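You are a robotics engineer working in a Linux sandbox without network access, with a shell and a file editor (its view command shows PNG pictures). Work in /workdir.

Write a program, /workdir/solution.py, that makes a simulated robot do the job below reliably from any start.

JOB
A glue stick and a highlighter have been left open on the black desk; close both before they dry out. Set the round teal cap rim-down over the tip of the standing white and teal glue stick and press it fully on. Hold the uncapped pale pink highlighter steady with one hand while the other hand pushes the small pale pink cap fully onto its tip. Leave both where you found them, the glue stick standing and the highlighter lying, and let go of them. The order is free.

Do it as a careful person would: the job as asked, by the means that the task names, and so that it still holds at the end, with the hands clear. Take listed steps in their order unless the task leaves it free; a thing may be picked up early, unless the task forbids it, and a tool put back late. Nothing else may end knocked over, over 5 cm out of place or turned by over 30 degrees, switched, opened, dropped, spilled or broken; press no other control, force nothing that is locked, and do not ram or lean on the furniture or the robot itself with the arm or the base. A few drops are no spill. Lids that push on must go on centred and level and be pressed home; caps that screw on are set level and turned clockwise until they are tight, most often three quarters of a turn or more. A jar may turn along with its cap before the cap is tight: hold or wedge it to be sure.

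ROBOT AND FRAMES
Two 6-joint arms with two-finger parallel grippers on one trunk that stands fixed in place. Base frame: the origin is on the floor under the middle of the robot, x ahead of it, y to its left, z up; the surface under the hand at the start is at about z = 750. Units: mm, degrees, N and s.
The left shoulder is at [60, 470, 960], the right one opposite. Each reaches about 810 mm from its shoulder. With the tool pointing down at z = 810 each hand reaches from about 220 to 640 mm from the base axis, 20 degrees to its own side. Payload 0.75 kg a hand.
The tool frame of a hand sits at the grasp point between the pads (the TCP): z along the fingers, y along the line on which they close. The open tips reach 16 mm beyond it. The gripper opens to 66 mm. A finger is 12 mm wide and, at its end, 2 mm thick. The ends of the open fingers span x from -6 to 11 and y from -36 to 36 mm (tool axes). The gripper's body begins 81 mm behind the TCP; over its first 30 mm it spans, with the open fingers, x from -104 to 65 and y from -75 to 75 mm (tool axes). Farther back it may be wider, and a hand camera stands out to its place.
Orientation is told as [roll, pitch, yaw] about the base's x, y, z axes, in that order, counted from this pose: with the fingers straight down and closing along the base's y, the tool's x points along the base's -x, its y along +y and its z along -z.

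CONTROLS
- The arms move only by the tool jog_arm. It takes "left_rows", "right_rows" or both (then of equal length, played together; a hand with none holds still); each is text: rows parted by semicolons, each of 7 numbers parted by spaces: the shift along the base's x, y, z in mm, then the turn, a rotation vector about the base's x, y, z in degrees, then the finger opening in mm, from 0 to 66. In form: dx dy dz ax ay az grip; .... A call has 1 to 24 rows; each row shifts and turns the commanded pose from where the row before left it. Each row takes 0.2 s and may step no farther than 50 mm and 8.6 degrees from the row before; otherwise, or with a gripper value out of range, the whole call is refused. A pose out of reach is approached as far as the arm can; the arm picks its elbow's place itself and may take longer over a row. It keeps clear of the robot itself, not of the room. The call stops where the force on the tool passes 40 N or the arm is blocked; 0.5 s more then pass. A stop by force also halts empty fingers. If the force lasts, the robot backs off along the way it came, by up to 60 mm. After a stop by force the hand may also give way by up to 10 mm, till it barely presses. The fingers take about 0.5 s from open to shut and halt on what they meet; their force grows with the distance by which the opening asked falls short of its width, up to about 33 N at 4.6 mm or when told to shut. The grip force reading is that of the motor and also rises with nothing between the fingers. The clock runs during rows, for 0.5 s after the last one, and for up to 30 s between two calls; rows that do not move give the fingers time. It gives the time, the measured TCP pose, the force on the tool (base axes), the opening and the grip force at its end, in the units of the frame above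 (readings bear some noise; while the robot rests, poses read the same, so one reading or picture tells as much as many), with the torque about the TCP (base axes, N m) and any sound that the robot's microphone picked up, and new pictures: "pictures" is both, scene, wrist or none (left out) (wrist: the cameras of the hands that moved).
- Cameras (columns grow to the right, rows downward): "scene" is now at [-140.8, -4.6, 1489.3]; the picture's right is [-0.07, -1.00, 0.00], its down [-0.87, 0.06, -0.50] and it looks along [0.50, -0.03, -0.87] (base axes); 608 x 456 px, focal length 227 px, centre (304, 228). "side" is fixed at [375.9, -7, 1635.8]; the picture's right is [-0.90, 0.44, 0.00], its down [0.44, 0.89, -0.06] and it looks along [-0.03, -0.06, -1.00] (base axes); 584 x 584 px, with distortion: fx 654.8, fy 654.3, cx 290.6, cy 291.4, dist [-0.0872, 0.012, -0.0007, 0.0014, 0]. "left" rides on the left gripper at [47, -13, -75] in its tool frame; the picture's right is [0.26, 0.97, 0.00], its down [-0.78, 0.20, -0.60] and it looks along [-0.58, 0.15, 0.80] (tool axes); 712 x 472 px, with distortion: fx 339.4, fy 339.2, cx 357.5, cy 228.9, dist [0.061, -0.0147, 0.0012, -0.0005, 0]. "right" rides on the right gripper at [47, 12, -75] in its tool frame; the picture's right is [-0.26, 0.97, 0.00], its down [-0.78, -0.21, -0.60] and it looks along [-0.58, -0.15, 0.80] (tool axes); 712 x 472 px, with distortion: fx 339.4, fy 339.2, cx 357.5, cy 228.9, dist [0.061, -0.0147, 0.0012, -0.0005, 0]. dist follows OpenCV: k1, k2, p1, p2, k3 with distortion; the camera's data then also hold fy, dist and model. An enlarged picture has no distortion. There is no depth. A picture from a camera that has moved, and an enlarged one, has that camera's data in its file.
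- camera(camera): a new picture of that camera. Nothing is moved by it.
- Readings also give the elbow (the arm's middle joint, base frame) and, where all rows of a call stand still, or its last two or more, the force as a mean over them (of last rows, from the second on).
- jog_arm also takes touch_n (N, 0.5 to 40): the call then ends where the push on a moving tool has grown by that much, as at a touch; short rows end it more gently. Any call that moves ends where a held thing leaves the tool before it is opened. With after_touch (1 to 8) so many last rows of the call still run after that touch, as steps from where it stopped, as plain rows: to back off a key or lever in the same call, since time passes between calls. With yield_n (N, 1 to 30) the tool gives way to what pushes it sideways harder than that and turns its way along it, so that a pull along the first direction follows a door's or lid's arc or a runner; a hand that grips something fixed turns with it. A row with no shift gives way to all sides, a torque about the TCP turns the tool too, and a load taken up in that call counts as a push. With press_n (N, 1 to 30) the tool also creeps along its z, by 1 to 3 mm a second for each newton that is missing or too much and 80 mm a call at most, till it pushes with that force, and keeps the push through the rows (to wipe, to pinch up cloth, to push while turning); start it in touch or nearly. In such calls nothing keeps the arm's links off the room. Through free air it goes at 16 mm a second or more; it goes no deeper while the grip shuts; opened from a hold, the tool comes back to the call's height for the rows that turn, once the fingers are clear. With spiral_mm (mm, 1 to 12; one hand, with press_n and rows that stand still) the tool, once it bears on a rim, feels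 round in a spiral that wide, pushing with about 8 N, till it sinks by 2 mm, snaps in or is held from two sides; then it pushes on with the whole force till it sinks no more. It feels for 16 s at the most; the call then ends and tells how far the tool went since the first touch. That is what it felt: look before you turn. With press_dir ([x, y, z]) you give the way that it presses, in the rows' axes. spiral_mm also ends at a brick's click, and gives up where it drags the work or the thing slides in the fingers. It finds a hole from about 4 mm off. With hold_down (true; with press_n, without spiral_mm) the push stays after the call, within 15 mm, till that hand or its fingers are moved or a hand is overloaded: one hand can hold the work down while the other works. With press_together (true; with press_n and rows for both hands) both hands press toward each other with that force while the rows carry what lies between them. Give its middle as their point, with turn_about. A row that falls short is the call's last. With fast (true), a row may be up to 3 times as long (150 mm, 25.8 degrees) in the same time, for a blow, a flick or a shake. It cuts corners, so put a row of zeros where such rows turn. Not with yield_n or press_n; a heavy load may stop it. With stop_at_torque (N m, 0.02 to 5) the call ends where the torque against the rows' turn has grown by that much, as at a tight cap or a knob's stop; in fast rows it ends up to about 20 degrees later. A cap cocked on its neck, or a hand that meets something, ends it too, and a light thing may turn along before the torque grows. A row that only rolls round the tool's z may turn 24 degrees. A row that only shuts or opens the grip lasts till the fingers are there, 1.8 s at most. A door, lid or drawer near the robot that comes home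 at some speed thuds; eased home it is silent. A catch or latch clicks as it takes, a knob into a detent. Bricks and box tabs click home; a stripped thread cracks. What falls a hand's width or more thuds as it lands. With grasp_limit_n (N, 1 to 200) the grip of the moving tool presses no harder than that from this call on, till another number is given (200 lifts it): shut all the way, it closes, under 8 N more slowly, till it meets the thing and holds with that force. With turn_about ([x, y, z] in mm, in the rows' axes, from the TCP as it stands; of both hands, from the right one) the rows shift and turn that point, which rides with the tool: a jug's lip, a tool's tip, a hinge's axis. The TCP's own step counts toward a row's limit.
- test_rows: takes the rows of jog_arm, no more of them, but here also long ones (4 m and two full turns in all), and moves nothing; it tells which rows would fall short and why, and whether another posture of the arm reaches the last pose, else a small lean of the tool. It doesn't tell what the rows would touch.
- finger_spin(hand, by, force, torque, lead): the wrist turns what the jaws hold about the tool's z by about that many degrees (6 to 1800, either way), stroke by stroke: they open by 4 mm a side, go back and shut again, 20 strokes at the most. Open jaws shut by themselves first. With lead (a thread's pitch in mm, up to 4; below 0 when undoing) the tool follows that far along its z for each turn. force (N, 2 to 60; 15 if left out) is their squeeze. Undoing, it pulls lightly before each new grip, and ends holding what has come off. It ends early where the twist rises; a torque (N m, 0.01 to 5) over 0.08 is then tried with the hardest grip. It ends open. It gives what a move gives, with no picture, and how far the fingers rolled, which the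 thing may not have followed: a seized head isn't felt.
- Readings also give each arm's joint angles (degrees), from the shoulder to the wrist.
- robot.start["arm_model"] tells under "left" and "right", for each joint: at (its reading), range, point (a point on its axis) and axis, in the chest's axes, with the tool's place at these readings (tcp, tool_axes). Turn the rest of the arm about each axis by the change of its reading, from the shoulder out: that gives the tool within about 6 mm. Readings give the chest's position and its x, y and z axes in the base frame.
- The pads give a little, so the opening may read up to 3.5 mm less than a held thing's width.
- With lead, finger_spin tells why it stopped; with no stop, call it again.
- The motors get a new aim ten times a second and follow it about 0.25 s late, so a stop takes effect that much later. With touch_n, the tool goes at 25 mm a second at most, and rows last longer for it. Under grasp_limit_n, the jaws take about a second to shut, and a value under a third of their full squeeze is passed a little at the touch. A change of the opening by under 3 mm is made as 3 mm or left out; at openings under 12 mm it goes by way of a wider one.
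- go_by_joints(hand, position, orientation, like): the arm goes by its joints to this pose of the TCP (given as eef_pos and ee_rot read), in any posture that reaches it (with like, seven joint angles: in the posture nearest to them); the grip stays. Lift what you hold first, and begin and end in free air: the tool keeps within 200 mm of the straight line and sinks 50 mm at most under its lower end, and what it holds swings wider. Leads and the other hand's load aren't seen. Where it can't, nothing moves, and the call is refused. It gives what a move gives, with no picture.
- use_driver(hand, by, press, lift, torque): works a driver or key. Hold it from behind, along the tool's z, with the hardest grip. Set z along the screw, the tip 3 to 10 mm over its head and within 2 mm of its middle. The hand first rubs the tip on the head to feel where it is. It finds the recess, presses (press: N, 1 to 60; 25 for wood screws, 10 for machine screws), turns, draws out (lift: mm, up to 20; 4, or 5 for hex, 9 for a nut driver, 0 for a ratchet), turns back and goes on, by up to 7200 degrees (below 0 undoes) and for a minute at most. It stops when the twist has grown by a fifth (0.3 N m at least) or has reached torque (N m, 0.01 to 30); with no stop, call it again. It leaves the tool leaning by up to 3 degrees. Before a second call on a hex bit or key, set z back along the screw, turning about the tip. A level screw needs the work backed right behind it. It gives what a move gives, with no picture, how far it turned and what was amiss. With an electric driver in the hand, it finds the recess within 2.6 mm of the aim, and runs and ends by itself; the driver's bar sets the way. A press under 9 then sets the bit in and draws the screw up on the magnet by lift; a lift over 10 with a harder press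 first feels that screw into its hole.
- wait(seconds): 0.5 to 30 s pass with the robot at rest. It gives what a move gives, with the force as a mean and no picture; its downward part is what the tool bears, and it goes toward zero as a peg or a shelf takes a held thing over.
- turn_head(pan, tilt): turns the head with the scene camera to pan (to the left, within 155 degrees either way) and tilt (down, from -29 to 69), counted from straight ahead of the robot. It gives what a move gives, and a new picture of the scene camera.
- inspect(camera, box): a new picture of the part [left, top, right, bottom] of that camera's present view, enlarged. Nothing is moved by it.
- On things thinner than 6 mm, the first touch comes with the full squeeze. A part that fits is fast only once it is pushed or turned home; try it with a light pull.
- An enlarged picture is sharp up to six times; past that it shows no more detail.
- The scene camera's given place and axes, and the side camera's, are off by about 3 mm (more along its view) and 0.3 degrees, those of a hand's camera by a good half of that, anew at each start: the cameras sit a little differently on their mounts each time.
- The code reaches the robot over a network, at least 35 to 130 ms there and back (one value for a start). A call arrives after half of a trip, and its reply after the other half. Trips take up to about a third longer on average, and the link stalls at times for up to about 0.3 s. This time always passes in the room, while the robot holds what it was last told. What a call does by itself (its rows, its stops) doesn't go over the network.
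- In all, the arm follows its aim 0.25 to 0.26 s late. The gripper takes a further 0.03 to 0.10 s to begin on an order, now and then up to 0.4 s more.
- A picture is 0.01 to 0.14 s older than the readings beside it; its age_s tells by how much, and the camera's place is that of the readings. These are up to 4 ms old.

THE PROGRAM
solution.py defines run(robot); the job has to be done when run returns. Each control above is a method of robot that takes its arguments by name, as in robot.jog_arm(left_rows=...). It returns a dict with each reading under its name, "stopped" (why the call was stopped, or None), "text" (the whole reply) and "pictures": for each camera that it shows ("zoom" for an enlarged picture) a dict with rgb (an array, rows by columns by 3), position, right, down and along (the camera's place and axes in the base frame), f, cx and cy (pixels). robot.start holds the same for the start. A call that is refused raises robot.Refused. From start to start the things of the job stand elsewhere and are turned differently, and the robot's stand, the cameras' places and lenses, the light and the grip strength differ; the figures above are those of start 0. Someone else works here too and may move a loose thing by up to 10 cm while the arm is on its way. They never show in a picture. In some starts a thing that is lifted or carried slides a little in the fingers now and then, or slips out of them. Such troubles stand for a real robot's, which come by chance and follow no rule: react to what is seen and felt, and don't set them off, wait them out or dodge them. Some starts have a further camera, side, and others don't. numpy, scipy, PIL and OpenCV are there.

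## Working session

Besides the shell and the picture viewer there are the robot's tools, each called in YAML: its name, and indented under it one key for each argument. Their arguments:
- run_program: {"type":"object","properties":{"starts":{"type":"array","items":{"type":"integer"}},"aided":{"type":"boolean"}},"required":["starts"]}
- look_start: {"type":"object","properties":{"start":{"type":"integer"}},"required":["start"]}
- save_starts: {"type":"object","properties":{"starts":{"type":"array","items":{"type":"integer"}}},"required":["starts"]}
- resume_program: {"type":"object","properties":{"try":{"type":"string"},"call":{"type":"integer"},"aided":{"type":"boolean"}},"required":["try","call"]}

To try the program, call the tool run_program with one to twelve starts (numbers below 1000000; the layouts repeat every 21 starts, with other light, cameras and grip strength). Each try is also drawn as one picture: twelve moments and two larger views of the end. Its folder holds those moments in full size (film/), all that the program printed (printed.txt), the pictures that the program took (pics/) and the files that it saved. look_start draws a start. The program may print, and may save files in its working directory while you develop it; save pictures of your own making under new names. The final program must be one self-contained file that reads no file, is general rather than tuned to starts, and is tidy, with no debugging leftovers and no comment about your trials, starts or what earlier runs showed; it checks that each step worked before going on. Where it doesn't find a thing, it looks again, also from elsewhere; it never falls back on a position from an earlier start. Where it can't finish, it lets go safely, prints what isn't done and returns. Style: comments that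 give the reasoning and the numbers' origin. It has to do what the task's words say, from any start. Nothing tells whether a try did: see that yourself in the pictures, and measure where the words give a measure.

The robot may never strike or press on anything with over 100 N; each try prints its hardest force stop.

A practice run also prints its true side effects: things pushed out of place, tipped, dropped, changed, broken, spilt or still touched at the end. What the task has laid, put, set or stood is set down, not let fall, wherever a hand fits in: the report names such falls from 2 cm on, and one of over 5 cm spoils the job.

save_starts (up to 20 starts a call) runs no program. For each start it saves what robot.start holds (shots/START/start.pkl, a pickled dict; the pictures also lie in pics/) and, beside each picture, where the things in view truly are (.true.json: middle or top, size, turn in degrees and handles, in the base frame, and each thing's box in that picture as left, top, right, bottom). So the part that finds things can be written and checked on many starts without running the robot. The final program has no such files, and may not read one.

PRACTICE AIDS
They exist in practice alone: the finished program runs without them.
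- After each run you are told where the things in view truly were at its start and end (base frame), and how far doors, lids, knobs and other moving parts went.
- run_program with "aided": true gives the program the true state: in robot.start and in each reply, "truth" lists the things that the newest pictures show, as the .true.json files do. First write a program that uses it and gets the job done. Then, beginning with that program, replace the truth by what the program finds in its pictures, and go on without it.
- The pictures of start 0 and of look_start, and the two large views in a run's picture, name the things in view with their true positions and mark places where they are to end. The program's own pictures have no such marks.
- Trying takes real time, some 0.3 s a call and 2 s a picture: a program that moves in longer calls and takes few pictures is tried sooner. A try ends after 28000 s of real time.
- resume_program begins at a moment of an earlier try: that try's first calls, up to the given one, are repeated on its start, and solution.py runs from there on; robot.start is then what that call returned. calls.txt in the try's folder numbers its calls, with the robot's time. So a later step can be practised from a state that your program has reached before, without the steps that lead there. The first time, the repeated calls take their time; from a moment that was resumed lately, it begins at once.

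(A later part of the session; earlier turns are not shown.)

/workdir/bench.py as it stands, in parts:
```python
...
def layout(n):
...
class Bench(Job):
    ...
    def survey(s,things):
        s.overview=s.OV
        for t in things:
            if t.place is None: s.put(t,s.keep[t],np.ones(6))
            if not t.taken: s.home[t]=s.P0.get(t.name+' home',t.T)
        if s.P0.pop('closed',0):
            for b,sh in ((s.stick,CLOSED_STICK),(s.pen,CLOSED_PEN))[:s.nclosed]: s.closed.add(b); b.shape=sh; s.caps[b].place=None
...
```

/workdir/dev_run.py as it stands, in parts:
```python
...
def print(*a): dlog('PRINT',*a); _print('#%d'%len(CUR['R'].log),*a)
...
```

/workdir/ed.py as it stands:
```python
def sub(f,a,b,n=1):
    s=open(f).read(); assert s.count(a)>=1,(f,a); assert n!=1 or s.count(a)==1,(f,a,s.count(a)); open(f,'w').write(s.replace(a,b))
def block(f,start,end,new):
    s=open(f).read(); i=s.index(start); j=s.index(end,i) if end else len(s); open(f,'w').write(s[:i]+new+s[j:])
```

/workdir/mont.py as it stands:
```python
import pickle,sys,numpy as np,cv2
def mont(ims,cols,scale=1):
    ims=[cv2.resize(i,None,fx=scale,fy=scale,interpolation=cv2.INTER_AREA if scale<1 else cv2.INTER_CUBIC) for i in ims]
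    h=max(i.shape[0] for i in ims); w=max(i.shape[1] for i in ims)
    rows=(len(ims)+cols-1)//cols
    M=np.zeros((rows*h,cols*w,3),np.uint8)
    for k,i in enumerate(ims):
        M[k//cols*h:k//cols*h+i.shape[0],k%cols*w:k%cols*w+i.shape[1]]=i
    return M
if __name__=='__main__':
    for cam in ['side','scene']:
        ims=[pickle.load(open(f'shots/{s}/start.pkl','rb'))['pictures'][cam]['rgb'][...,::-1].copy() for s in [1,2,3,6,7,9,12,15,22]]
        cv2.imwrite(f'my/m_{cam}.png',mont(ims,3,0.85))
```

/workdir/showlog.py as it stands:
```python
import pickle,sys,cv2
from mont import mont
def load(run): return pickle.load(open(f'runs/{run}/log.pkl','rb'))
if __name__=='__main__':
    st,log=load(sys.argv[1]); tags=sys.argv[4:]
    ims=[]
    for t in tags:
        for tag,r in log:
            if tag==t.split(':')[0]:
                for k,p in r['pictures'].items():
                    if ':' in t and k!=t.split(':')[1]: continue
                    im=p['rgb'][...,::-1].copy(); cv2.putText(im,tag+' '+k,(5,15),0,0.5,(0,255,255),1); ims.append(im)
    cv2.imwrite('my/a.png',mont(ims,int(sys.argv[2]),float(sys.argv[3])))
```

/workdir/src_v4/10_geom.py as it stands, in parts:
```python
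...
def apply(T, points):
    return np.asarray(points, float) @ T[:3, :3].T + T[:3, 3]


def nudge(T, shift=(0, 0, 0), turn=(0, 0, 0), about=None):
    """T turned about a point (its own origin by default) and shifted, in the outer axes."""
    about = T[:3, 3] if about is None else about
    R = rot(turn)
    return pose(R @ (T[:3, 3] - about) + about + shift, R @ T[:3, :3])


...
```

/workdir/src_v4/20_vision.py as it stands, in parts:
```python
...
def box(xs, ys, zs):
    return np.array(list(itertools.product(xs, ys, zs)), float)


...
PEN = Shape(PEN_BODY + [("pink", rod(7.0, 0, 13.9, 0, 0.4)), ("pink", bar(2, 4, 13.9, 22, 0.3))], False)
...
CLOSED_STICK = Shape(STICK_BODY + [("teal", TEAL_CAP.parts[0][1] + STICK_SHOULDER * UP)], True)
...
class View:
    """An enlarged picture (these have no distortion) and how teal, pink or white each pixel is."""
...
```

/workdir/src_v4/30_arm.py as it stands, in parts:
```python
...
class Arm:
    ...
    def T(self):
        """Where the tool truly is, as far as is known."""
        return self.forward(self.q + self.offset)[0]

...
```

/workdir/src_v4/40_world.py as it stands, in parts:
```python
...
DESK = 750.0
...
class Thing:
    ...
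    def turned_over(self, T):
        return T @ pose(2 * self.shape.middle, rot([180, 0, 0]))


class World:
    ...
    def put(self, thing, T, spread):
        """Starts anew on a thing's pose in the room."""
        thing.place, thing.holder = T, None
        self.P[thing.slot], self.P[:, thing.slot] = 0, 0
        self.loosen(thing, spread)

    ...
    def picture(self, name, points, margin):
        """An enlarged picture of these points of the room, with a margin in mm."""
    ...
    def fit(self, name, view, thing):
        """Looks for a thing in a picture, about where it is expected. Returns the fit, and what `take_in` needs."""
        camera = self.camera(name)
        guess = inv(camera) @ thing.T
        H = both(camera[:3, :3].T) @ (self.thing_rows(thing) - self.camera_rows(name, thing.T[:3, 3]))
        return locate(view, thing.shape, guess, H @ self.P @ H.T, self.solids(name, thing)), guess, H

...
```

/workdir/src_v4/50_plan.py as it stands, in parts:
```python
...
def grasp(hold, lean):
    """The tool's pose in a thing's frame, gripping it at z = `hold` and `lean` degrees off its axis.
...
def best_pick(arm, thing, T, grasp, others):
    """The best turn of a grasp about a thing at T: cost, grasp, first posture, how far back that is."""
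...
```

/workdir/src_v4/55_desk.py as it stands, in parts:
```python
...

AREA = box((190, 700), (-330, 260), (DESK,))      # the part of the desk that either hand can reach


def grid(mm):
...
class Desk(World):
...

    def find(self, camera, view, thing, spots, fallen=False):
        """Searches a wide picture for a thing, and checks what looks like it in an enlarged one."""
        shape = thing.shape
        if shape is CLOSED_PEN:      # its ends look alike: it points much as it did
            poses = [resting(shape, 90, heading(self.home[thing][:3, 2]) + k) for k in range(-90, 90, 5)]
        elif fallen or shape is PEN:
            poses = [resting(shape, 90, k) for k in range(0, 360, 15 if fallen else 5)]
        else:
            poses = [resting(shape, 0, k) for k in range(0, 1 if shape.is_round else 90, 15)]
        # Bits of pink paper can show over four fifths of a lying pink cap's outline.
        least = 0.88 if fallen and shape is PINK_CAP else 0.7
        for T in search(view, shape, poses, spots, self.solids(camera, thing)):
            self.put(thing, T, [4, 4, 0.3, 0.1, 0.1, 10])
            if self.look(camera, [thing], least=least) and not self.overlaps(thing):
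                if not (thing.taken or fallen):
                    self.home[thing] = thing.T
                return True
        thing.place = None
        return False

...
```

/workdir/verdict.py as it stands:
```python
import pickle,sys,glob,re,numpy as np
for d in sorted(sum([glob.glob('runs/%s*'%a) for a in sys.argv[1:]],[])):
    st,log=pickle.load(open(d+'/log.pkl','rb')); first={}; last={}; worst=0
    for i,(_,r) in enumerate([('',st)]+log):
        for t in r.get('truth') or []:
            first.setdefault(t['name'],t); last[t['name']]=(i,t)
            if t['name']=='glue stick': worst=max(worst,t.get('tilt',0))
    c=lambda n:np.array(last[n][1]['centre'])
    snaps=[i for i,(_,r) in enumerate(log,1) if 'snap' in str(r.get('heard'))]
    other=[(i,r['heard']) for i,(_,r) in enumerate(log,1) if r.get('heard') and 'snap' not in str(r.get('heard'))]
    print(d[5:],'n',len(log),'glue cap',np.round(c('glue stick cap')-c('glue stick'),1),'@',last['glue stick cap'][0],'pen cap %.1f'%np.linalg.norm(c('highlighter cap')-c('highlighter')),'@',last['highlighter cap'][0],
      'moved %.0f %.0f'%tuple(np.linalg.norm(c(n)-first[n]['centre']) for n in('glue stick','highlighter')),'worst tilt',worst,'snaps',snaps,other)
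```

run_program:
  starts: [22,21,23,24,26,27]
  aided: true

```text
start 22: the program ran to its end; ended at 239 s after 267 calls; force stops 0; side effects: none; picture: runs/027_start22/film.png
truly, at the start (base frame, mm): glue stick middle [454.0, -28.0, 791.0], turned 95.0 degrees; highlighter middle [329.0, -81.0, 756.0], turned -45.0 degrees; glue stick cap middle [488.0, 78.0, 767.0], turned -135.0 degrees; highlighter cap middle [382.0, -71.0, 768.0], turned -135.0 degrees; review notepad middle [443.0, -305.0, 752.0], turned -134.0 degrees; bead bracelet middle [520.0, -200.0, 755.0], turned -135.0 degrees; flower ruler middle [513.0, -266.0, 751.0], turned -134.0 degrees; chilli sticker sheet middle [367.0, -395.0, 750.0], its own corners [[345.0, -289.0, 750.0], [260.0, -377.0, 751.0], [389.0, -501.0, 750.0], [474.0, -413.0, 750.0]], 100% lying open; reading sticker middle [574.0, -158.0, 750.0], turned -135.0 degrees; blossom note pack middle [626.0, -104.0, 751.0], turned -135.0 degrees; bouquet sticker middle [573.0, -241.0, 750.0], turned -135.0 degrees; tube cap middle [351.0, -457.0, 764.0], turned 42.0 degrees; dark rose sticker middle [540.0, -349.0, 750.0], turned -135.0 degrees; eye patch sachet middle [272.0, -463.0, 754.0], turned -130.0 degrees; cushion sticker middle [511.0, -387.0, 750.0], turned -135.0 degrees; torn sticker middle [684.0, -16.0, 750.0], turned -123.0 degrees
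truly, at the end (base frame, mm): glue stick middle [453.0, -27.0, 791.0], turned 95.0 degrees; highlighter middle [330.0, -79.0, 756.0], turned -45.0 degrees; chilli sticker sheet middle [367.0, -395.0, 750.0], its own corners [[345.0, -289.0, 750.0], [260.0, -377.0, 751.0], [389.0, -501.0, 750.0], [474.0, -413.0, 750.0]], 100% lying open; tube cap middle [351.0, -457.0, 764.0], turned 42.0 degrees; eye patch sachet middle [272.0, -463.0, 754.0], turned -130.0 degrees; review notepad middle [443.0, -305.0, 752.0], turned -134.0 degrees; hand cream tube middle [388.0, -499.0, 760.0], turned 42.0 degrees; face mask sachet middle [216.0, -533.0, 751.0], turned -133.0 degrees; cushion sticker middle [511.0, -387.0, 750.0], turned -135.0 degrees; flower ruler middle [513.0, -266.0, 751.0], turned -134.0 degrees; lip mask sachet middle [359.0, -549.0, 752.0], turned -134.0 degrees; dark rose sticker middle [540.0, -349.0, 750.0], turned -135.0 degrees; bead bracelet middle [520.0, -200.0, 755.0], turned -135.0 degrees; index tab pack middle [487.0, -520.0, 751.0], turned -136.0 degrees; tweezer arm middle [538.0, -443.0, 754.0], turned to -0.0 degrees (shut 0.0, open 3.0); tweezers middle [540.0, -449.0, 751.0], turned -42.0 degrees
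truly, parts that move: tweezer arm turns from 0 (shut) to 3 (open) degrees: -0 at the start, -0 to -0 on the way, -0 at the end; ink pad lid turns from 0 (shut) to 180 (open) degrees: 180 at the start, 180 to 180 on the way, 180 at the end
real 394s cpu 64s

start 21: the program ran to its end; ended at 357 s after 364 calls; force stops 0; side effects: none; picture: runs/027_start21/film.png
truly, at the start (base frame, mm): glue stick middle [494.0, -74.0, 791.0], turned 92.0 degrees; highlighter middle [364.0, -116.0, 756.0], turned -45.0 degrees; highlighter cap middle [417.0, -106.0, 768.0], turned -135.0 degrees; review notepad middle [478.0, -340.0, 752.0], turned -134.0 degrees; glue stick cap middle [523.0, 42.0, 767.0], turned -135.0 degrees; bead bracelet middle [556.0, -236.0, 755.0], turned -135.0 degrees; flower ruler middle [548.0, -302.0, 751.0], turned -134.0 degrees; chilli sticker sheet middle [402.0, -430.0, 750.0], its own corners [[381.0, -324.0, 750.0], [295.0, -413.0, 751.0], [424.0, -537.0, 750.0], [510.0, -448.0, 750.0]], 100% lying open; reading sticker middle [610.0, -194.0, 750.0], turned -135.0 degrees; bouquet sticker middle [608.0, -277.0, 750.0], turned -135.0 degrees; tube cap middle [387.0, -492.0, 764.0], turned 42.0 degrees
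truly, at the end (base frame, mm): glue stick middle [495.0, -72.0, 791.0], turned 91.0 degrees; highlighter middle [366.0, -127.0, 756.0], turned -45.0 degrees; chilli sticker sheet middle [402.0, -430.0, 750.0], its own corners [[381.0, -324.0, 750.0], [295.0, -413.0, 751.0], [424.0, -537.0, 750.0], [510.0, -448.0, 750.0]], 100% lying open; tube cap middle [387.0, -492.0, 764.0], turned 42.0 degrees; review notepad middle [478.0, -340.0, 752.0], turned -134.0 degrees; eye patch sachet middle [307.0, -498.0, 754.0], turned -130.0 degrees; hand cream tube middle [424.0, -534.0, 760.0], turned 42.0 degrees; flower ruler middle [548.0, -302.0, 751.0], turned -134.0 degrees; face mask sachet middle [251.0, -568.0, 751.0], turned -133.0 degrees; cushion sticker middle [547.0, -422.0, 750.0], turned -135.0 degrees; glue stick cap middle [495.0, -72.0, 830.0], turned -172.0 degrees; bead bracelet middle [556.0, -236.0, 755.0], turned -135.0 degrees; lip mask sachet middle [394.0, -584.0, 752.0], turned -134.0 degrees; dark rose sticker middle [576.0, -384.0, 750.0], turned -135.0 degrees; highlighter cap middle [417.0, -77.0, 756.0], turned 130.0 degrees; index tab pack middle [522.0, -556.0, 751.0], turned -136.0 degrees
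truly, parts that move: tweezer arm turns from 0 (shut) to 3 (open) degrees: -0 at the start, -0 to -0 on the way, -0 at the end; ink pad lid turns from 0 (shut) to 180 (open) degrees: 180 at the start, 180 to 180 on the way, 180 at the end
#151 Beginning anew: the highlighter slipped out of the right hand.
real 540s cpu 78s

start 23: the program ran to its end; ended at 224 s after 232 calls; force stops 0; side effects: none; picture: runs/027_start23/film.png
truly, at the start (base frame, mm): glue stick middle [570.0, -66.0, 791.0], turned -123.0 degrees; highlighter middle [364.0, -116.0, 756.0], turned -45.0 degrees; highlighter cap middle [417.0, -106.0, 768.0], turned -135.0 degrees; review notepad middle [478.0, -340.0, 752.0], turned -134.0 degrees; bead bracelet middle [556.0, -236.0, 755.0], turned -135.0 degrees; glue stick cap middle [523.0, 42.0, 767.0], turned -135.0 degrees; flower ruler middle [548.0, -302.0, 751.0], turned -134.0 degrees; chilli sticker sheet middle [402.0, -430.0, 750.0], its own corners [[381.0, -324.0, 750.0], [295.0, -413.0, 751.0], [424.0, -537.0, 750.0], [510.0, -448.0, 750.0]], 100% lying open; reading sticker middle [610.0, -194.0, 750.0], turned -135.0 degrees; bouquet sticker middle [608.0, -277.0, 750.0], turned -135.0 degrees; blossom note pack middle [662.0, -140.0, 751.0], turned -135.0 degrees; tube cap middle [387.0, -492.0, 764.0], turned 42.0 degrees; library card sticker middle [648.0, -239.0, 750.0], turned -135.0 degrees; dark rose sticker middle [576.0, -384.0, 750.0], turned -135.0 degrees; eye patch sachet middle [307.0, -498.0, 754.0], turned -130.0 degrees; cushion sticker middle [547.0, -422.0, 750.0], turned -135.0 degrees
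truly, at the end (base frame, mm): glue stick middle [570.0, -66.0, 791.0], turned -122.0 degrees; highlighter middle [365.0, -113.0, 756.0], turned -45.0 degrees; chilli sticker sheet middle [402.0, -430.0, 750.0], its own corners [[381.0, -324.0, 750.0], [295.0, -413.0, 751.0], [424.0, -537.0, 750.0], [510.0, -448.0, 750.0]], 100% lying open; eye patch sachet middle [307.0, -498.0, 754.0], turned -130.0 degrees; tube cap middle [387.0, -492.0, 764.0], turned 42.0 degrees; review notepad middle [478.0, -340.0, 752.0], turned -134.0 degrees; hand cream tube middle [424.0, -534.0, 760.0], turned 42.0 degrees; face mask sachet middle [251.0, -568.0, 751.0], turned -133.0 degrees; flower ruler middle [548.0, -302.0, 751.0], turned -134.0 degrees; cushion sticker middle [547.0, -422.0, 750.0], turned -135.0 degrees; bead bracelet middle [556.0, -236.0, 755.0], turned -135.0 degrees; lip mask sachet middle [394.0, -584.0, 752.0], turned -134.0 degrees; dark rose sticker middle [576.0, -384.0, 750.0], turned -135.0 degrees; highlighter cap middle [416.0, -63.0, 756.0], turned 133.0 degrees; index tab pack middle [522.0, -556.0, 751.0], turned -136.0 degrees; tweezer arm middle [574.0, -479.0, 754.0], turned to -0.0 degrees (shut 0.0, open 3.0)
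truly, parts that move: tweezer arm turns from 0 (shut) to 3 (open) degrees: -0 at the start, -0 to -0 on the way, -0 at the end; ink pad lid turns from 0 (shut) to 180 (open) degrees: 180 at the start, 180 to 180 on the way, 180 at the end
real 359s cpu 54s

start 24: the program ran to its end; ended at 172 s after 191 calls; force stops 0; side effects: none; picture: runs/027_start24/film.png
truly, at the start (base frame, mm): glue stick middle [465.0, -106.0, 791.0], turned 4.0 degrees; highlighter middle [329.0, -152.0, 756.0], turned -45.0 degrees; glue stick cap middle [488.0, 7.0, 767.0], turned -135.0 degrees; highlighter cap middle [382.0, -141.0, 768.0], turned -135.0 degrees; review notepad middle [443.0, -376.0, 752.0], turned -134.0 degrees; bead bracelet middle [520.0, -271.0, 755.0], turned -135.0 degrees; flower ruler middle [513.0, -337.0, 751.0], turned -134.0 degrees; chilli sticker sheet middle [367.0, -466.0, 750.0], its own corners [[345.0, -359.0, 750.0], [260.0, -448.0, 751.0], [389.0, -572.0, 750.0], [474.0, -483.0, 750.0]], 100% lying open; reading sticker middle [574.0, -229.0, 750.0], turned -135.0 degrees; bouquet sticker middle [573.0, -312.0, 750.0], turned -135.0 degrees; dark rose sticker middle [540.0, -419.0, 750.0], turned -135.0 degrees; tube cap middle [351.0, -528.0, 764.0], turned 42.0 degrees; library card sticker middle [612.0, -274.0, 750.0], turned -135.0 degrees; cushion sticker middle [511.0, -457.0, 750.0], turned -135.0 degrees; blossom note pack middle [626.0, -175.0, 751.0], turned -135.0 degrees
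truly, at the end (base frame, mm): glue stick middle [467.0, -106.0, 791.0], turned 4.0 degrees; highlighter middle [332.0, -150.0, 756.0], turned -45.0 degrees; review notepad middle [443.0, -376.0, 752.0], turned -134.0 degrees; chilli sticker sheet middle [367.0, -466.0, 750.0], its own corners [[345.0, -359.0, 750.0], [260.0, -448.0, 751.0], [389.0, -572.0, 750.0], [474.0, -483.0, 750.0]], 100% lying open; tube cap middle [351.0, -528.0, 764.0], turned 42.0 degrees; glue stick cap middle [467.0, -106.0, 830.0], turned -134.0 degrees; eye patch sachet middle [272.0, -534.0, 754.0], turned -130.0 degrees; flower ruler middle [513.0, -337.0, 751.0], turned -134.0 degrees; bead bracelet middle [520.0, -271.0, 755.0], turned -135.0 degrees; highlighter cap middle [382.0, -99.0, 756.0], turned 99.0 degrees; cushion sticker middle [511.0, -457.0, 750.0], turned -135.0 degrees; hand cream tube middle [388.0, -570.0, 760.0], turned 42.0 degrees; dark rose sticker middle [540.0, -419.0, 750.0], turned -135.0 degrees; bouquet sticker middle [573.0, -312.0, 750.0], turned -135.0 degrees; reading sticker middle [574.0, -229.0, 750.0], turned -135.0 degrees; face mask sachet middle [216.0, -604.0, 751.0], turned -133.0 degrees
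truly, parts that move: ink pad lid turns from 0 (shut) to 180 (open) degrees: 180 at the start, 180 to 180 on the way, 180 at the end
real 270s cpu 46s

start 26: the program ran to its end; ended at 205 s after 240 calls; force stops 0; side effects: none; picture: runs/027_start26/film.png
truly, at the start (base frame, mm): glue stick middle [469.0, 9.0, 791.0], turned 88.0 degrees; highlighter middle [329.0, -81.0, 756.0], turned -45.0 degrees; highlighter cap middle [382.0, -71.0, 768.0], turned -135.0 degrees; glue stick cap middle [488.0, 78.0, 767.0], turned -135.0 degrees; review notepad middle [443.0, -305.0, 752.0], turned -134.0 degrees; bead bracelet middle [520.0, -200.0, 755.0], turned -135.0 degrees; flower ruler middle [513.0, -266.0, 751.0], turned -134.0 degrees; chilli sticker sheet middle [367.0, -395.0, 750.0], its own corners [[345.0, -289.0, 750.0], [260.0, -377.0, 751.0], [389.0, -502.0, 750.0], [474.0, -413.0, 750.0]], 100% lying open; reading sticker middle [574.0, -158.0, 750.0], turned -135.0 degrees; bouquet sticker middle [573.0, -242.0, 750.0], turned -135.0 degrees; tube cap middle [351.0, -457.0, 764.0], turned 42.0 degrees; dark rose sticker middle [540.0, -349.0, 750.0], turned -135.0 degrees; library card sticker middle [612.0, -203.0, 750.0], turned -135.0 degrees; cushion sticker middle [511.0, -387.0, 750.0], turned -135.0 degrees; blossom note pack middle [626.0, -105.0, 751.0], turned -135.0 degrees; eye patch sachet middle [272.0, -463.0, 754.0], turned -130.0 degrees
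truly, at the end (base frame, mm): glue stick middle [469.0, 8.0, 791.0], turned 88.0 degrees; highlighter middle [329.0, -80.0, 756.0], turned -45.0 degrees; chilli sticker sheet middle [367.0, -395.0, 750.0], its own corners [[345.0, -289.0, 750.0], [260.0, -377.0, 751.0], [389.0, -502.0, 750.0], [474.0, -413.0, 750.0]], 100% lying open; tube cap middle [351.0, -457.0, 764.0], turned 42.0 degrees; eye patch sachet middle [272.0, -463.0, 754.0], turned -130.0 degrees; review notepad middle [443.0, -305.0, 752.0], turned -134.0 degrees; hand cream tube middle [388.0, -499.0, 760.0], turned 42.0 degrees; cushion sticker middle [511.0, -387.0, 750.0], turned -135.0 degrees; flower ruler middle [513.0, -266.0, 751.0], turned -134.0 degrees; face mask sachet middle [216.0, -533.0, 751.0], turned -133.0 degrees; lip mask sachet middle [359.0, -549.0, 752.0], turned -134.0 degrees; dark rose sticker middle [540.0, -349.0, 750.0], turned -135.0 degrees; bead bracelet middle [520.0, -200.0, 755.0], turned -135.0 degrees; index tab pack middle [487.0, -520.0, 751.0], turned -136.0 degrees; tweezer arm middle [538.0, -443.0, 754.0], turned to -0.0 degrees (shut 0.0, open 3.0); tweezers middle [539.0, -449.0, 751.0], turned -42.0 degrees
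truly, parts that move: ink pad lid turns from 0 (shut) to 180 (open) degrees: 180 at the start, 180 to 180 on the way, 180 at the end; tweezer arm turns from 0 (shut) to 3 (open) degrees: -0 at the start, -0 to -0 on the way, -0 at the end
real 338s cpu 44s

start 27: the program ran to its end; ended at 316 s after 308 calls; force stops 0; side effects: none; picture: runs/027_start27/film.png
truly, at the start (base frame, mm): glue stick middle [324.0, -20.0, 791.0], turned -61.0 degrees; highlighter middle [294.0, -116.0, 756.0], turned -45.0 degrees; glue stick cap middle [453.0, 43.0, 767.0], turned -135.0 degrees; highlighter cap middle [347.0, -106.0, 768.0], turned -135.0 degrees; bead bracelet middle [485.0, -236.0, 755.0], turned -135.0 degrees; review notepad middle [408.0, -340.0, 752.0], turned -134.0 degrees; flower ruler middle [477.0, -302.0, 751.0], turned -134.0 degrees; reading sticker middle [539.0, -193.0, 750.0], turned -135.0 degrees; bouquet sticker middle [537.0, -277.0, 750.0], turned -135.0 degrees; blossom note pack middle [591.0, -140.0, 751.0], turned -135.0 degrees; chilli sticker sheet middle [332.0, -430.0, 750.0], its own corners [[310.0, -324.0, 750.0], [225.0, -413.0, 751.0], [354.0, -537.0, 750.0], [439.0, -448.0, 750.0]], 100% lying open; library card sticker middle [577.0, -238.0, 750.0], turned -135.0 degrees
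truly, at the end (base frame, mm): glue stick middle [327.0, -19.0, 791.0], turned -60.0 degrees; highlighter middle [293.0, -117.0, 756.0], turned -45.0 degrees; chilli sticker sheet middle [332.0, -430.0, 750.0], its own corners [[310.0, -324.0, 750.0], [225.0, -413.0, 751.0], [354.0, -537.0, 750.0], [439.0, -448.0, 750.0]], 100% lying open; review notepad middle [408.0, -340.0, 752.0], turned -134.0 degrees; tube cap middle [316.0, -492.0, 764.0], turned 42.0 degrees; eye patch sachet middle [237.0, -498.0, 754.0], turned -130.0 degrees; flower ruler middle [477.0, -302.0, 751.0], turned -134.0 degrees; hand cream tube middle [353.0, -534.0, 760.0], turned 42.0 degrees; cushion sticker middle [476.0, -422.0, 750.0], turned -135.0 degrees; bead bracelet middle [485.0, -236.0, 755.0], turned -135.0 degrees; dark rose sticker middle [505.0, -384.0, 750.0], turned -135.0 degrees; glue stick cap middle [327.0, -19.0, 830.0], turned -151.0 degrees; bouquet sticker middle [537.0, -277.0, 750.0], turned -135.0 degrees; tweezer arm middle [503.0, -479.0, 754.0], turned to -0.0 degrees (shut 0.0, open 3.0); highlighter cap middle [344.0, -66.0, 756.0], turned 135.0 degrees; lip mask sachet middle [323.0, -584.0, 752.0], turned -134.0 degrees
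truly, parts that move: ink pad lid turns from 0 (shut) to 180 (open) degrees: 180 at the start, 180 to 180 on the way, 180 at the end; tweezer arm turns from 0 (shut) to 3 (open) degrees: -0 at the start, -0 to -0 on the way, -0 at the end
#73 Beginning anew: there is no safe way to take the highlighter.
#162 Beginning anew: the highlighter slipped out of the right hand.
real 513s cpu 101s
```

```bash
cd /workdir && python3 verdict.py 027 && cat show.sh && ./show.sh 027_start27 55 90 | cut -c1-200
```

```text
027_start21 n 364 glue cap [ 0.  0. 39.] @ 364 pen cap 71.4 @ 364 moved 2 11 worst tilt 4 snaps [97, 331] []
027_start22 n 267 glue cap [ 0.  0. 39.] @ 262 pen cap 70.7 @ 262 moved 1 2 worst tilt 2 snaps [125, 237] []
027_start23 n 232 glue cap [ 0.  0. 39.] @ 227 pen cap 71.4 @ 232 moved 0 3 worst tilt 4 snaps [99, 202] []
027_start24 n 191 glue cap [ 0.  0. 39.] @ 191 pen cap 71.4 @ 191 moved 2 4 worst tilt 5 snaps [61, 162] []
027_start26 n 240 glue cap [ 0.  0. 39.] @ 235 pen cap 72.1 @ 235 moved 1 1 worst tilt 2 snaps [112, 210] []
027_start27 n 308 glue cap [ 0.  0. 39.] @ 308 pen cap 72.1 @ 308 moved 3 1 worst tilt 1 snaps [62, 275] []
#!/bin/bash
cut -c1-175 /workdir/runs/$1/dev.txt | sed 's/  */ /g' | awk -F'[# ]' -v a=$2 -v b=$3 '$2>=a && $2<=b' | grep -v RIM
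#55 l go [333.3 -24.6 852.9] err [-0.8 -1.5 -1.4 -0.1 0. -0. ] F [ 0.3 -2.5 5.5] gap 23.8 rim [-0.8 -1.6 7.4] 
#56 l teal cap ok 0.76 n100 [ 0. 0. -0.1] [-0.8 5.9 -3.6] doubt [0.3 0.4] err [ 8.9 -1.8 -0.2] tilt 1
#56 l glue stick ok 0.94 n100 [-0.2 0.5 0.4] [ 0.2 -1. 0.7] doubt [1.7 0.4] err [ 8.6 -0.5 -0. ] tilt 0
#57 l go [336.2 -23.6 847.5] err [ 2.1 -0.3 -0.1 -0.2 -0. 0.2] F [-3.3 4.2 5.7] gap 23.8 rim [ 2.1 -0.4 2. ] 
#58 l teal cap ok 0.69 n100 [ 0. 0. -0.] [ 0.2 -2.8 1.8] doubt [0.3 0.4] err [ 8.7 -0.7 -0. ] tilt 1
#58 l glue stick ok 0.94 n100 [2.3 1.7 1.1] [-0.6 -0.6 0.5] doubt [1.4 0.4] err [ 5.6 -1.4 -0. ] tilt 1
#59 l teal cap ok 0.72 n100 [0. 0.1 0. ] [ 0.1 -2.5 1.6] doubt [0.2 0.3] err [ 6.5 -2.3 -0.8] tilt 1
#59 l glue stick ok 0.93 n100 [0.1 0.1 0.5] [-0.2 -0.2 0. ] doubt [0.7 0.3] err [ 5.7 -1.4 -0. ] tilt 1
#60 l go [334.6 -24.6 845.9] err [ 0.6 -1.7 0.4 -0.6 -0.3 0. ] F [ 4.1 -8.4 13.5] gap 23.8 rim [ 0.8 -2. 0.4] push [ 0. -0. -5.]
#61 l teal cap ok 0.66 n100 [ 0.1 0.2 -0.8] [ 0.1 7.4 -4. ] doubt [0.2 0.3] err [ 6.7 -2.1 -1.6] tilt 0
#61 l glue stick ok 0.93 n100 [0.4 0. 0.6] [ 0.4 -0.8 0.5] doubt [1.5 0.4] err [ 5.7 -1.4 -0. ] tilt 0
#62 !! snap None
#62 l go [333.5 -23.6 844.9] err [-0.6 -0.5 -0.5 -0.3 -0.3 -0.3] F [ 0.5 -0.9 14.5] gap 23.8 rim [-0.4 -0.7 -0.6] push [ 0. -0. -9.]
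#63 l go [333.8 -23.3 844.9] err [-0.3 -0.2 -0.5 -0.2 0.1 -0. ] F [-9. 13.9 3.9] gap 23.8 rim [-0.4 -0.3 -0.5] 
#63 > let_go left
#64 l grip 45.269999999999996 gap 45.8 0.1
#65 l go [325.7 -8.5 888.8] err [ 1.4 -1.5 -2. -0.1 -0.1 0.1] F [ 8.6 -13.9 -4.4] gap 45.8 
#65 > travel left
#66 l go [324.5 -7.9 907.2] err [-1.2 0.6 -1.5 0.4 0.1 -0. ] F [-0.5 1.3 -9.1] gap 45.8 
#68 l swung [ 303.7 326.1 1011.1] q [ 30.8 -20.4 121.6 -0.3 67.9 -2.1] off [-0.9 -0.1 -0.7 1.4 1. 0.9] t 59.9
#68 > survey
#71 s glue stick ok 0.83 n100 [-1. 0.9 -0.9] [0.5 1.4 1.7] doubt [4.4 0.2] err [ 8.8 -1.2 7.4] tilt 0
#72 s highlighter ok 0.79 n100 [ 9. 7.9 -8. ] [-0.4 -0.3 0.3] doubt [10.3 10. ] err [ 1.5 -8.7 -0. ] tilt 90
#73 s pink cap ok 0.94 n100 [-2.5 -1.5 0.7] [ -0.1 -7.8 -10.1] doubt [ 4.3 10. ] err [ 9.6 0.1 -0.1] tilt 0
#73 > close_highlighter
#73 PRINT Beginning anew: there is no safe way to take the highlighter.
#73 > recover
#73 > survey
#76 s glue stick ok 0.85 n100 [-1.8 -0.1 -0.7] [ 0.5 -4. -5.1] doubt [4.3 0.2] err [ 9.9 -0.4 7.4] tilt 0
#77 s highlighter ok 0.91 n100 [-1.7 -0.9 -1.5] [-0.5 -0.2 0.3] doubt [10.3 10. ] err [ 7.7 -2.6 0. ] tilt 90
#78 s pink cap ok 0.94 n100 [-1.8 -1.2 0.5] [-0.1 1. 1.2] doubt [ 4.3 10. ] err [ 9.3 -0.4 -0.1] tilt 0
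#78 > close_highlighter
#78 > move right pink cap
#78 > pick right pink cap
#79 r grip 32.0 gap 31.9 0.0
#79 > travel right
#83 r swung [ 402.7 -160.8 845.9] q [ 25.4 39.5 83.7 42.5 78.3 -125.2] off [0. 0. 0. 0. 0. 0.] t 104.2
#83 > watch
#84 s glue stick ok 0.85 n100 [-0.1 -0.1 -0.1] [ 0.5 -1.4 -1.8] doubt [1.7 0.2] err [ 9.6 -0.7 7.4] tilt 0
#85 s highlighter ok 0.92 n100 [-0.1 -0.1 -1.7] [-0.5 -0.2 0.2] doubt [1.7 0.4] err [ 7.5 -2.7 0. ] tilt 90
#86 s pink cap ok 0.95 n100 [-0. -0. -0.4] [-0.1 0.1 0. ] doubt [1.7 4.3] err [ 9.2 -0.3 -0.1] tilt 0
#87 r go [ 406.1 -157.6 850.3] err [ 0.2 1. -0.1 0.3 0.2 0.3] F [-16. -6.1 2.2] gap 31.9 
#88 r pink cap ok 0.94 n100 [10. 6.5 0.3] [-0.2 5.7 -2.7] doubt [34.5 7.1] err [ 9.2 -0.4 -0.1] tilt 0
#89 r go [ 384.2 -133.5 819.7] err [ 0.5 0.4 2.6 0.6 -0.2 0.1] F [3. 0.8 4.3] gap 31.9 
#90 r go [ 382.6 -133.7 815.1] err [-1. 0.2 -2. 0.1 0.3 -0.1] F [-13. -7.5 4.8] gap 31.9 
```

```bash
cd /workdir && cat devlib.py && cat > t36.py <<'EOF'
from bench import *
for n in (6,7,1,3,9):
  for d in (0,-5,-10,-15,-25,-40):
    P=layout(n); P['highlighter']=nudge(P['highlighter'],P['highlighter'][:3,2]*d)
    W=Bench(n,P); W.survey(W.things); W.stick.shape=CLOSED_STICK; W.teal_cap.place=None
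    others=W.others(W.pen,W.pink_cap)
    print(n,d,np.round(W.pen.T[:3,3]),[[round(best_pick(a,W.pen,W.pen.T,grasp(-20,l),others)[0],1) for l in (75,82,90,98,105,115)] for a in W.arms.values()])
EOF
OMP_NUM_THREADS=1 python3 t36.py
```

```text
import glob,pickle,sys,time
for _f in sorted(glob.glob('/workdir/src/*.py')): exec(compile(open(_f).read(),_f,'exec'))
from showlog import load
from mont import mont
np.set_printoptions(precision=2,suppress=True,linewidth=170)
SH={'glue stick':STICK,'glue stick cap':TEAL_CAP,'highlighter':PEN,'highlighter cap':PINK_CAP}
def true_pose(t):
    c=np.array(t['centre'])
    if t['name']=='highlighter':
        R=rot([0,0,t['yaw']+90])@rot([0,90,0]); return pose(c+R[:,2]*53.5,R)
    return pose([c[0],c[1],750],rot([0,0,t['yaw']]))
def draw(view,shape,C,solids=(),im=None,col=(0,255,255)):
    im=np.ascontiguousarray(view.rgb[...,::-1]).astype(np.uint8) if im is None else im
    try:
        l=Outline(view,shape,C,solids,5)
        at,iv,ok=find_edges(view,l,C,3)
    except Exception: return im
    for u,a,o in zip(view.pixels(apply(C,l.points)),at,ok):
        cv2.circle(im,tuple(int(v) for v in u*16),12,(0,255,0) if o and np.linalg.norm(u-a)<1.2 else (0,0,255),-1,cv2.LINE_AA,4)
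    return im
def plot(series,w=620,h=150,title=''):
    im=np.full((h,w,3),255,np.uint8); lo=min(np.nanmin(s) for s in series); hi=max(np.nanmax(s) for s in series)+1e-9
    cols=[(200,80,0),(0,100,255),(0,160,0),(160,0,160)]
    for s,c in zip(series,cols):
        pts=np.c_[45+np.arange(len(s))*(w-50)/max(1,len(s)-1),h-8-(np.array(s)-lo)/(hi-lo)*(h-16)]
        cv2.polylines(im,[(pts*16).astype(np.int32)],False,c,1,cv2.LINE_AA,4)
        for p in pts: cv2.circle(im,tuple(int(v*16) for v in p),24,c,-1,cv2.LINE_AA,4)
    cv2.putText(im,'%.2f'%hi,(0,12),0,.4,(0,0,0)); cv2.putText(im,'%.2f'%lo,(0,h-4),0,.4,(0,0,0)); cv2.putText(im,title,(0,h//2),0,.4,(0,0,0))
    return im
6 0 [332. -78. 756.] [[inf, inf, inf, inf, inf, inf], [inf, inf, np.float64(5.9), np.float64(2.3), np.float64(0.6), inf]]
6 -5 [328. -82. 756.] [[inf, inf, inf, inf, inf, inf], [inf, np.float64(9.5), np.float64(5.9), np.float64(2.1), np.float64(0.5), inf]]
6 -10 [325. -85. 756.] [[inf, inf, inf, inf, inf, inf], [inf, np.float64(7.2), np.float64(5.9), np.float64(1.9), np.float64(0.5), inf]]
6 -15 [321. -89. 756.] [[inf, inf, inf, inf, inf, inf], [np.float64(10.0), np.float64(7.2), np.float64(5.9), np.float64(1.7), np.float64(0.4), inf]]
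6 -25 [314. -96. 756.] [[inf, inf, inf, inf, inf, inf], [np.float64(7.2), np.float64(7.2), np.float64(5.9), np.float64(1.3), np.float64(0.6), inf]]
6 -40 [ 304. -106.  756.] [[inf, inf, inf, inf, inf, inf], [np.float64(7.2), np.float64(7.2), np.float64(5.9), np.float64(0.9), np.float64(0.9), inf]]
7 0 [296. -43. 756.] [[np.float64(11.2), np.float64(12.2), np.float64(10.2), inf, inf, inf], [np.float64(10.5), np.float64(10.3), np.float64(5.9), np.float64(0.6), np.float64(1.4), inf]]
7 -5 [292. -47. 756.] [[np.float64(11.3), np.float64(12.4), np.float64(10.7), inf, inf, inf], [np.float64(10.4), np.float64(10.3), np.float64(5.9), np.float64(0.5), np.float64(3.0), inf]]
7 -10 [289. -50. 756.] [[np.float64(11.5), np.float64(12.7), np.float64(11.3), inf, inf, inf], [np.float64(10.4), np.float64(10.3), np.float64(5.9), np.float64(0.5), np.float64(3.5), inf]]
7 -15 [285. -54. 756.] [[np.float64(11.6), np.float64(11.9), np.float64(10.8), inf, inf, inf], [np.float64(10.3), np.float64(9.2), np.float64(4.7), np.float64(0.8), np.float64(4.0), inf]]
7 -25 [278. -61. 756.] [[np.float64(12.0), np.float64(10.4), np.float64(9.7), inf, inf, inf], [np.float64(10.3), np.float64(7.0), np.float64(1.7), np.float64(3.5), np.float64(6.7), inf]]
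7 -40 [268. -71. 756.] [[np.float64(9.2), np.float64(6.3), np.float64(17.2), inf, inf, inf], [np.float64(6.8), np.float64(1.5), np.float64(2.0), np.float64(6.6), inf, inf]]
1 0 [367. -43. 756.] [[inf, inf, inf, inf, inf, inf], [np.float64(11.1), np.float64(5.1), np.float64(4.7), np.float64(0.9), np.float64(0.4), inf]]
1 -5 [363. -47. 756.] [[inf, inf, inf, inf, inf, inf], [np.float64(8.3), np.float64(4.9), np.float64(4.7), np.float64(0.8), np.float64(0.4), inf]]
1 -10 [360. -50. 756.] [[inf, inf, inf, inf, inf, inf], [np.float64(7.3), np.float64(4.8), np.float64(4.7), np.float64(0.7), np.float64(0.4), inf]]
1 -15 [356. -54. 756.] [[inf, inf, inf, inf, inf, inf], [np.float64(6.5), np.float64(4.8), np.float64(4.7), np.float64(0.6), np.float64(0.4), inf]]
1 -25 [349. -61. 756.] [[inf, inf, inf, inf, inf, inf], [np.float64(5.6), np.float64(4.7), np.float64(4.7), np.float64(0.5), np.float64(0.4), inf]]
1 -40 [339. -71. 756.] [[inf, inf, inf, inf, inf, inf], [np.float64(5.0), np.float64(4.7), np.float64(3.6), np.float64(0.3), np.float64(0.4), inf]]
3 0 [ 367. -114.  756.] [[inf, inf, inf, inf, inf, inf], [np.float64(1.6), np.float64(0.6), np.float64(0.6), np.float64(0.6), np.float64(0.4), inf]]
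3 -5 [ 363. -118.  756.] [[inf, inf, inf, inf, inf, inf], [np.float64(0.9), np.float64(0.6), np.float64(0.6), np.float64(0.5), np.float64(0.4), inf]]
3 -10 [ 360. -121.  756.] [[inf, inf, inf, inf, inf, inf], [np.float64(0.7), np.float64(0.6), np.float64(0.6), np.float64(0.5), np.float64(0.4), inf]]
3 -15 [ 356. -125.  756.] [[inf, inf, inf, inf, inf, inf], [np.float64(0.7), np.float64(0.6), np.float64(0.6), np.float64(0.5), np.float64(0.4), inf]]
3 -25 [ 349. -132.  756.] [[inf, inf, inf, inf, inf, inf], [np.float64(0.7), np.float64(0.6), np.float64(0.6), np.float64(0.4), np.float64(0.5), inf]]
3 -40 [ 339. -142.  756.] [[inf, inf, inf, inf, inf, inf], [np.float64(0.7), np.float64(0.6), np.float64(0.6), np.float64(0.4), np.float64(0.7), inf]]
9 0 [367. -43. 756.] [[inf, inf, inf, inf, inf, inf], [np.float64(6.7), np.float64(0.7), np.float64(0.3), np.float64(0.3), np.float64(0.4), inf]]
9 -5 [363. -47. 756.] [[inf, inf, inf, inf, inf, inf], [np.float64(4.0), np.float64(0.6), np.float64(0.3), np.float64(0.3), np.float64(0.4), inf]]
9 -10 [360. -50. 756.] [[inf, inf, inf, inf, inf, inf], [np.float64(2.9), np.float64(0.5), np.float64(0.3), np.float64(0.3), np.float64(0.4), inf]]
9 -15 [356. -54. 756.] [[inf, inf, inf, inf, inf, inf], [np.float64(2.1), np.float64(0.4), np.float64(0.3), np.float64(0.3), np.float64(0.4), inf]]
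9 -25 [349. -61. 756.] [[inf, inf, inf, inf, inf, inf], [np.float64(1.3), np.float64(0.4), np.float64(0.3), np.float64(0.3), np.float64(0.4), inf]]
9 -40 [339. -71. 756.] [[inf, inf, inf, inf, inf, inf], [np.float64(0.6), np.float64(0.4), np.float64(0.4), np.float64(0.3), np.float64(0.4), inf]]
```

```bash
cd /workdir && cat showfits.py && python3 showfits.py 027_start27 2 1 72 77 && python3 - <<'EOF'
from devlib import *
st,log=pickle.load(open('runs/027_start27/log.pkl','rb'))
for i in (72,77):
    r=log[i-1][1]; f=r['fits'][0]; T=View(r['pictures']['zoom']).T@f['C']; print(i,T[:3,3],T[:3,2],f['share'])
EOF
```

```text
from devlib import *
# usage: showfits.py RUN cols scale n n n ...   (call numbers; none = all)
st,log=load(sys.argv[1]); want=[int(v) for v in sys.argv[4:]]; ims=[]
for k,(tag,r) in enumerate(log,1):
    if want and k not in want: continue
    for cam,p in r['pictures'].items():
        im=p['rgb'][...,::-1].copy()
        if 'fits' in r:
            v=View(p)
            for f in r['fits']:
                sh=Shape(f["shape"],"teal" in [c for c,_ in f["shape"]]); im=draw(v,sh,f['C'],f['solids'],im)
            if '-m' in __import__('os').environ.get('OPT',''):
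                g=np.stack(np.meshgrid(np.arange(0,v.size[0],8),np.arange(0,v.size[1],8)),-1).reshape(-1,2)
                P=np.c_[(g-v.centre)/v.f,np.ones(len(g))]*400
                for u in g[hidden(P,r['fits'][0]['solids'][:4])]: im[u[1],u[0]]=(255,255,0)
        cv2.putText(im,'#%d '%k+' '.join('%.2f'%f['share'] for f in r.get('fits',[])),(5,22),0,0.8,(0,255,255),2); ims.append(im)
cv2.imwrite('my/a.png',mont(ims,int(sys.argv[2]),float(sys.argv[3])))
72 [ 253.74 -164.08  758.66] [-0.71 -0.71  0.  ] 0.7922105404930327
77 [336.04 -81.49 759.41] [ 0.71  0.7  -0.  ] 0.9143967383756385
```

View /workdir/my/a.png

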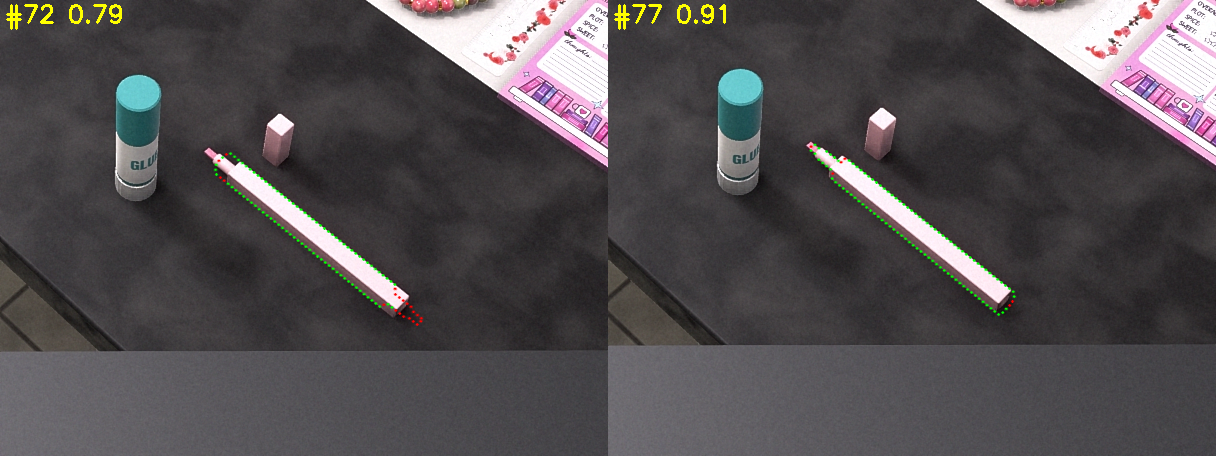

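```bash
cd /workdir && python3 - <<'EOF'
from ed import *
f='src/55_desk.py'
sub(f,'''AREA = box((190, 700), (-330, 260), (DESK,))      # the part of the desk that either hand can reach
''','''AREA = box((190, 700), (-330, 260), (DESK,))      # the part of the desk that either hand can reach
ROUGH = [4, 4, 0.3, 0.1, 0.1, 10]      # mm and degrees: how well a search places a thing that rests on the desk
''')
sub(f,'''    def find(self, camera, view, thing, spots, fallen=False):''','''    def right_way_round(self, camera, thing, T):
        """All of the highlighter but its thin tip fits either way round: tries both in an enlarged picture."""
        view = self.picture(camera, apply(T, thing.shape.bounds), 30)

        def share(T):
            self.put(thing, T, ROUGH)
            return self.fit(camera, view, thing)[0].share

        return max(T, thing.turned_over(T), key=share)

    def find(self, camera, view, thing, spots, fallen=False):''')
sub(f,'''            self.put(thing, T, [4, 4, 0.3, 0.1, 0.1, 10])
''','''            self.put(thing, self.right_way_round(camera, thing, T) if shape is PEN else T, ROUGH)
''')
EOF
cat t17.py; cat t18.py
```

```text
import re,sys,numpy as np
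np.set_printoptions(precision=1,suppress=True)
def nums(s): return np.array([float(v) for v in re.findall(r'-?\d+\.?\d*',s)])
for run in sys.argv[1:]:
    L=open('runs/%s/dev.txt'%run).read().split('\n'); rows=[]; on=False
    for l in L:
        if '> cap_on' in l: on=True; rows=[]; name=l.split('cap_on')[1]; n0=int(l.split()[0][1:])
        if on and 'RIM' in l:
            cam=l.split()[1]; v=nums(l.split('RIM')[1]); rows.append((cam,v))
        if on and ('> let_go' in l or 'PRINT' in l):
            on=False; tip=14 if 'glue' in name else 13
            txt=''
            for cam in sorted(set(c for c,_ in rows)):
                a=np.array([v for c,v in rows if c==cam and v[2]<tip-3]); 
                if len(a): txt+=' %s in: %s last z %.1f |'%(cam,np.median(a,0)[[0,1,3,4]],a[-1,2])
            print(run,name,int(l.split()[0][1:])-n0,'calls',txt, 'TROUBLE' if 'PRINT' in l else '')
import re,sys,numpy as np
def nums(s): return np.array([float(v) for v in re.findall(r'-?\d+\.?\d*',s)])
for run in sys.argv[1:]:
    L=open('runs/%s/dev.txt'%run).read().split('\n'); on=False; out=[]; F=0; tilt='';ez=0
    for l in L:
        if '> cap_on' in l and 'glue' in l: on=True
        if on and '> let_go' in l: break
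        if not on: continue
        if ' go ' in l: F=nums(l.split(' F ')[1])[2]; ez=nums(l.split('err')[1])[2]
        if 'glue stick' in l and 'tilt' in l and l.split()[1]!='s': tilt=l.split('tilt')[1].strip()
        if 'RIM' in l and l.split()[1]!='s':
            v=nums(l.split('RIM')[1])
            if v[2]<21.5: out.append('%.1f,%.1f,%.1f F%d%s'%(*v[:3],F,' T'+tilt if tilt!='0' else ''))
            elif out and out[-1]!='|': out.append('|')
    print(run,'; '.join(out).replace('; |;',' |\n   '))
```

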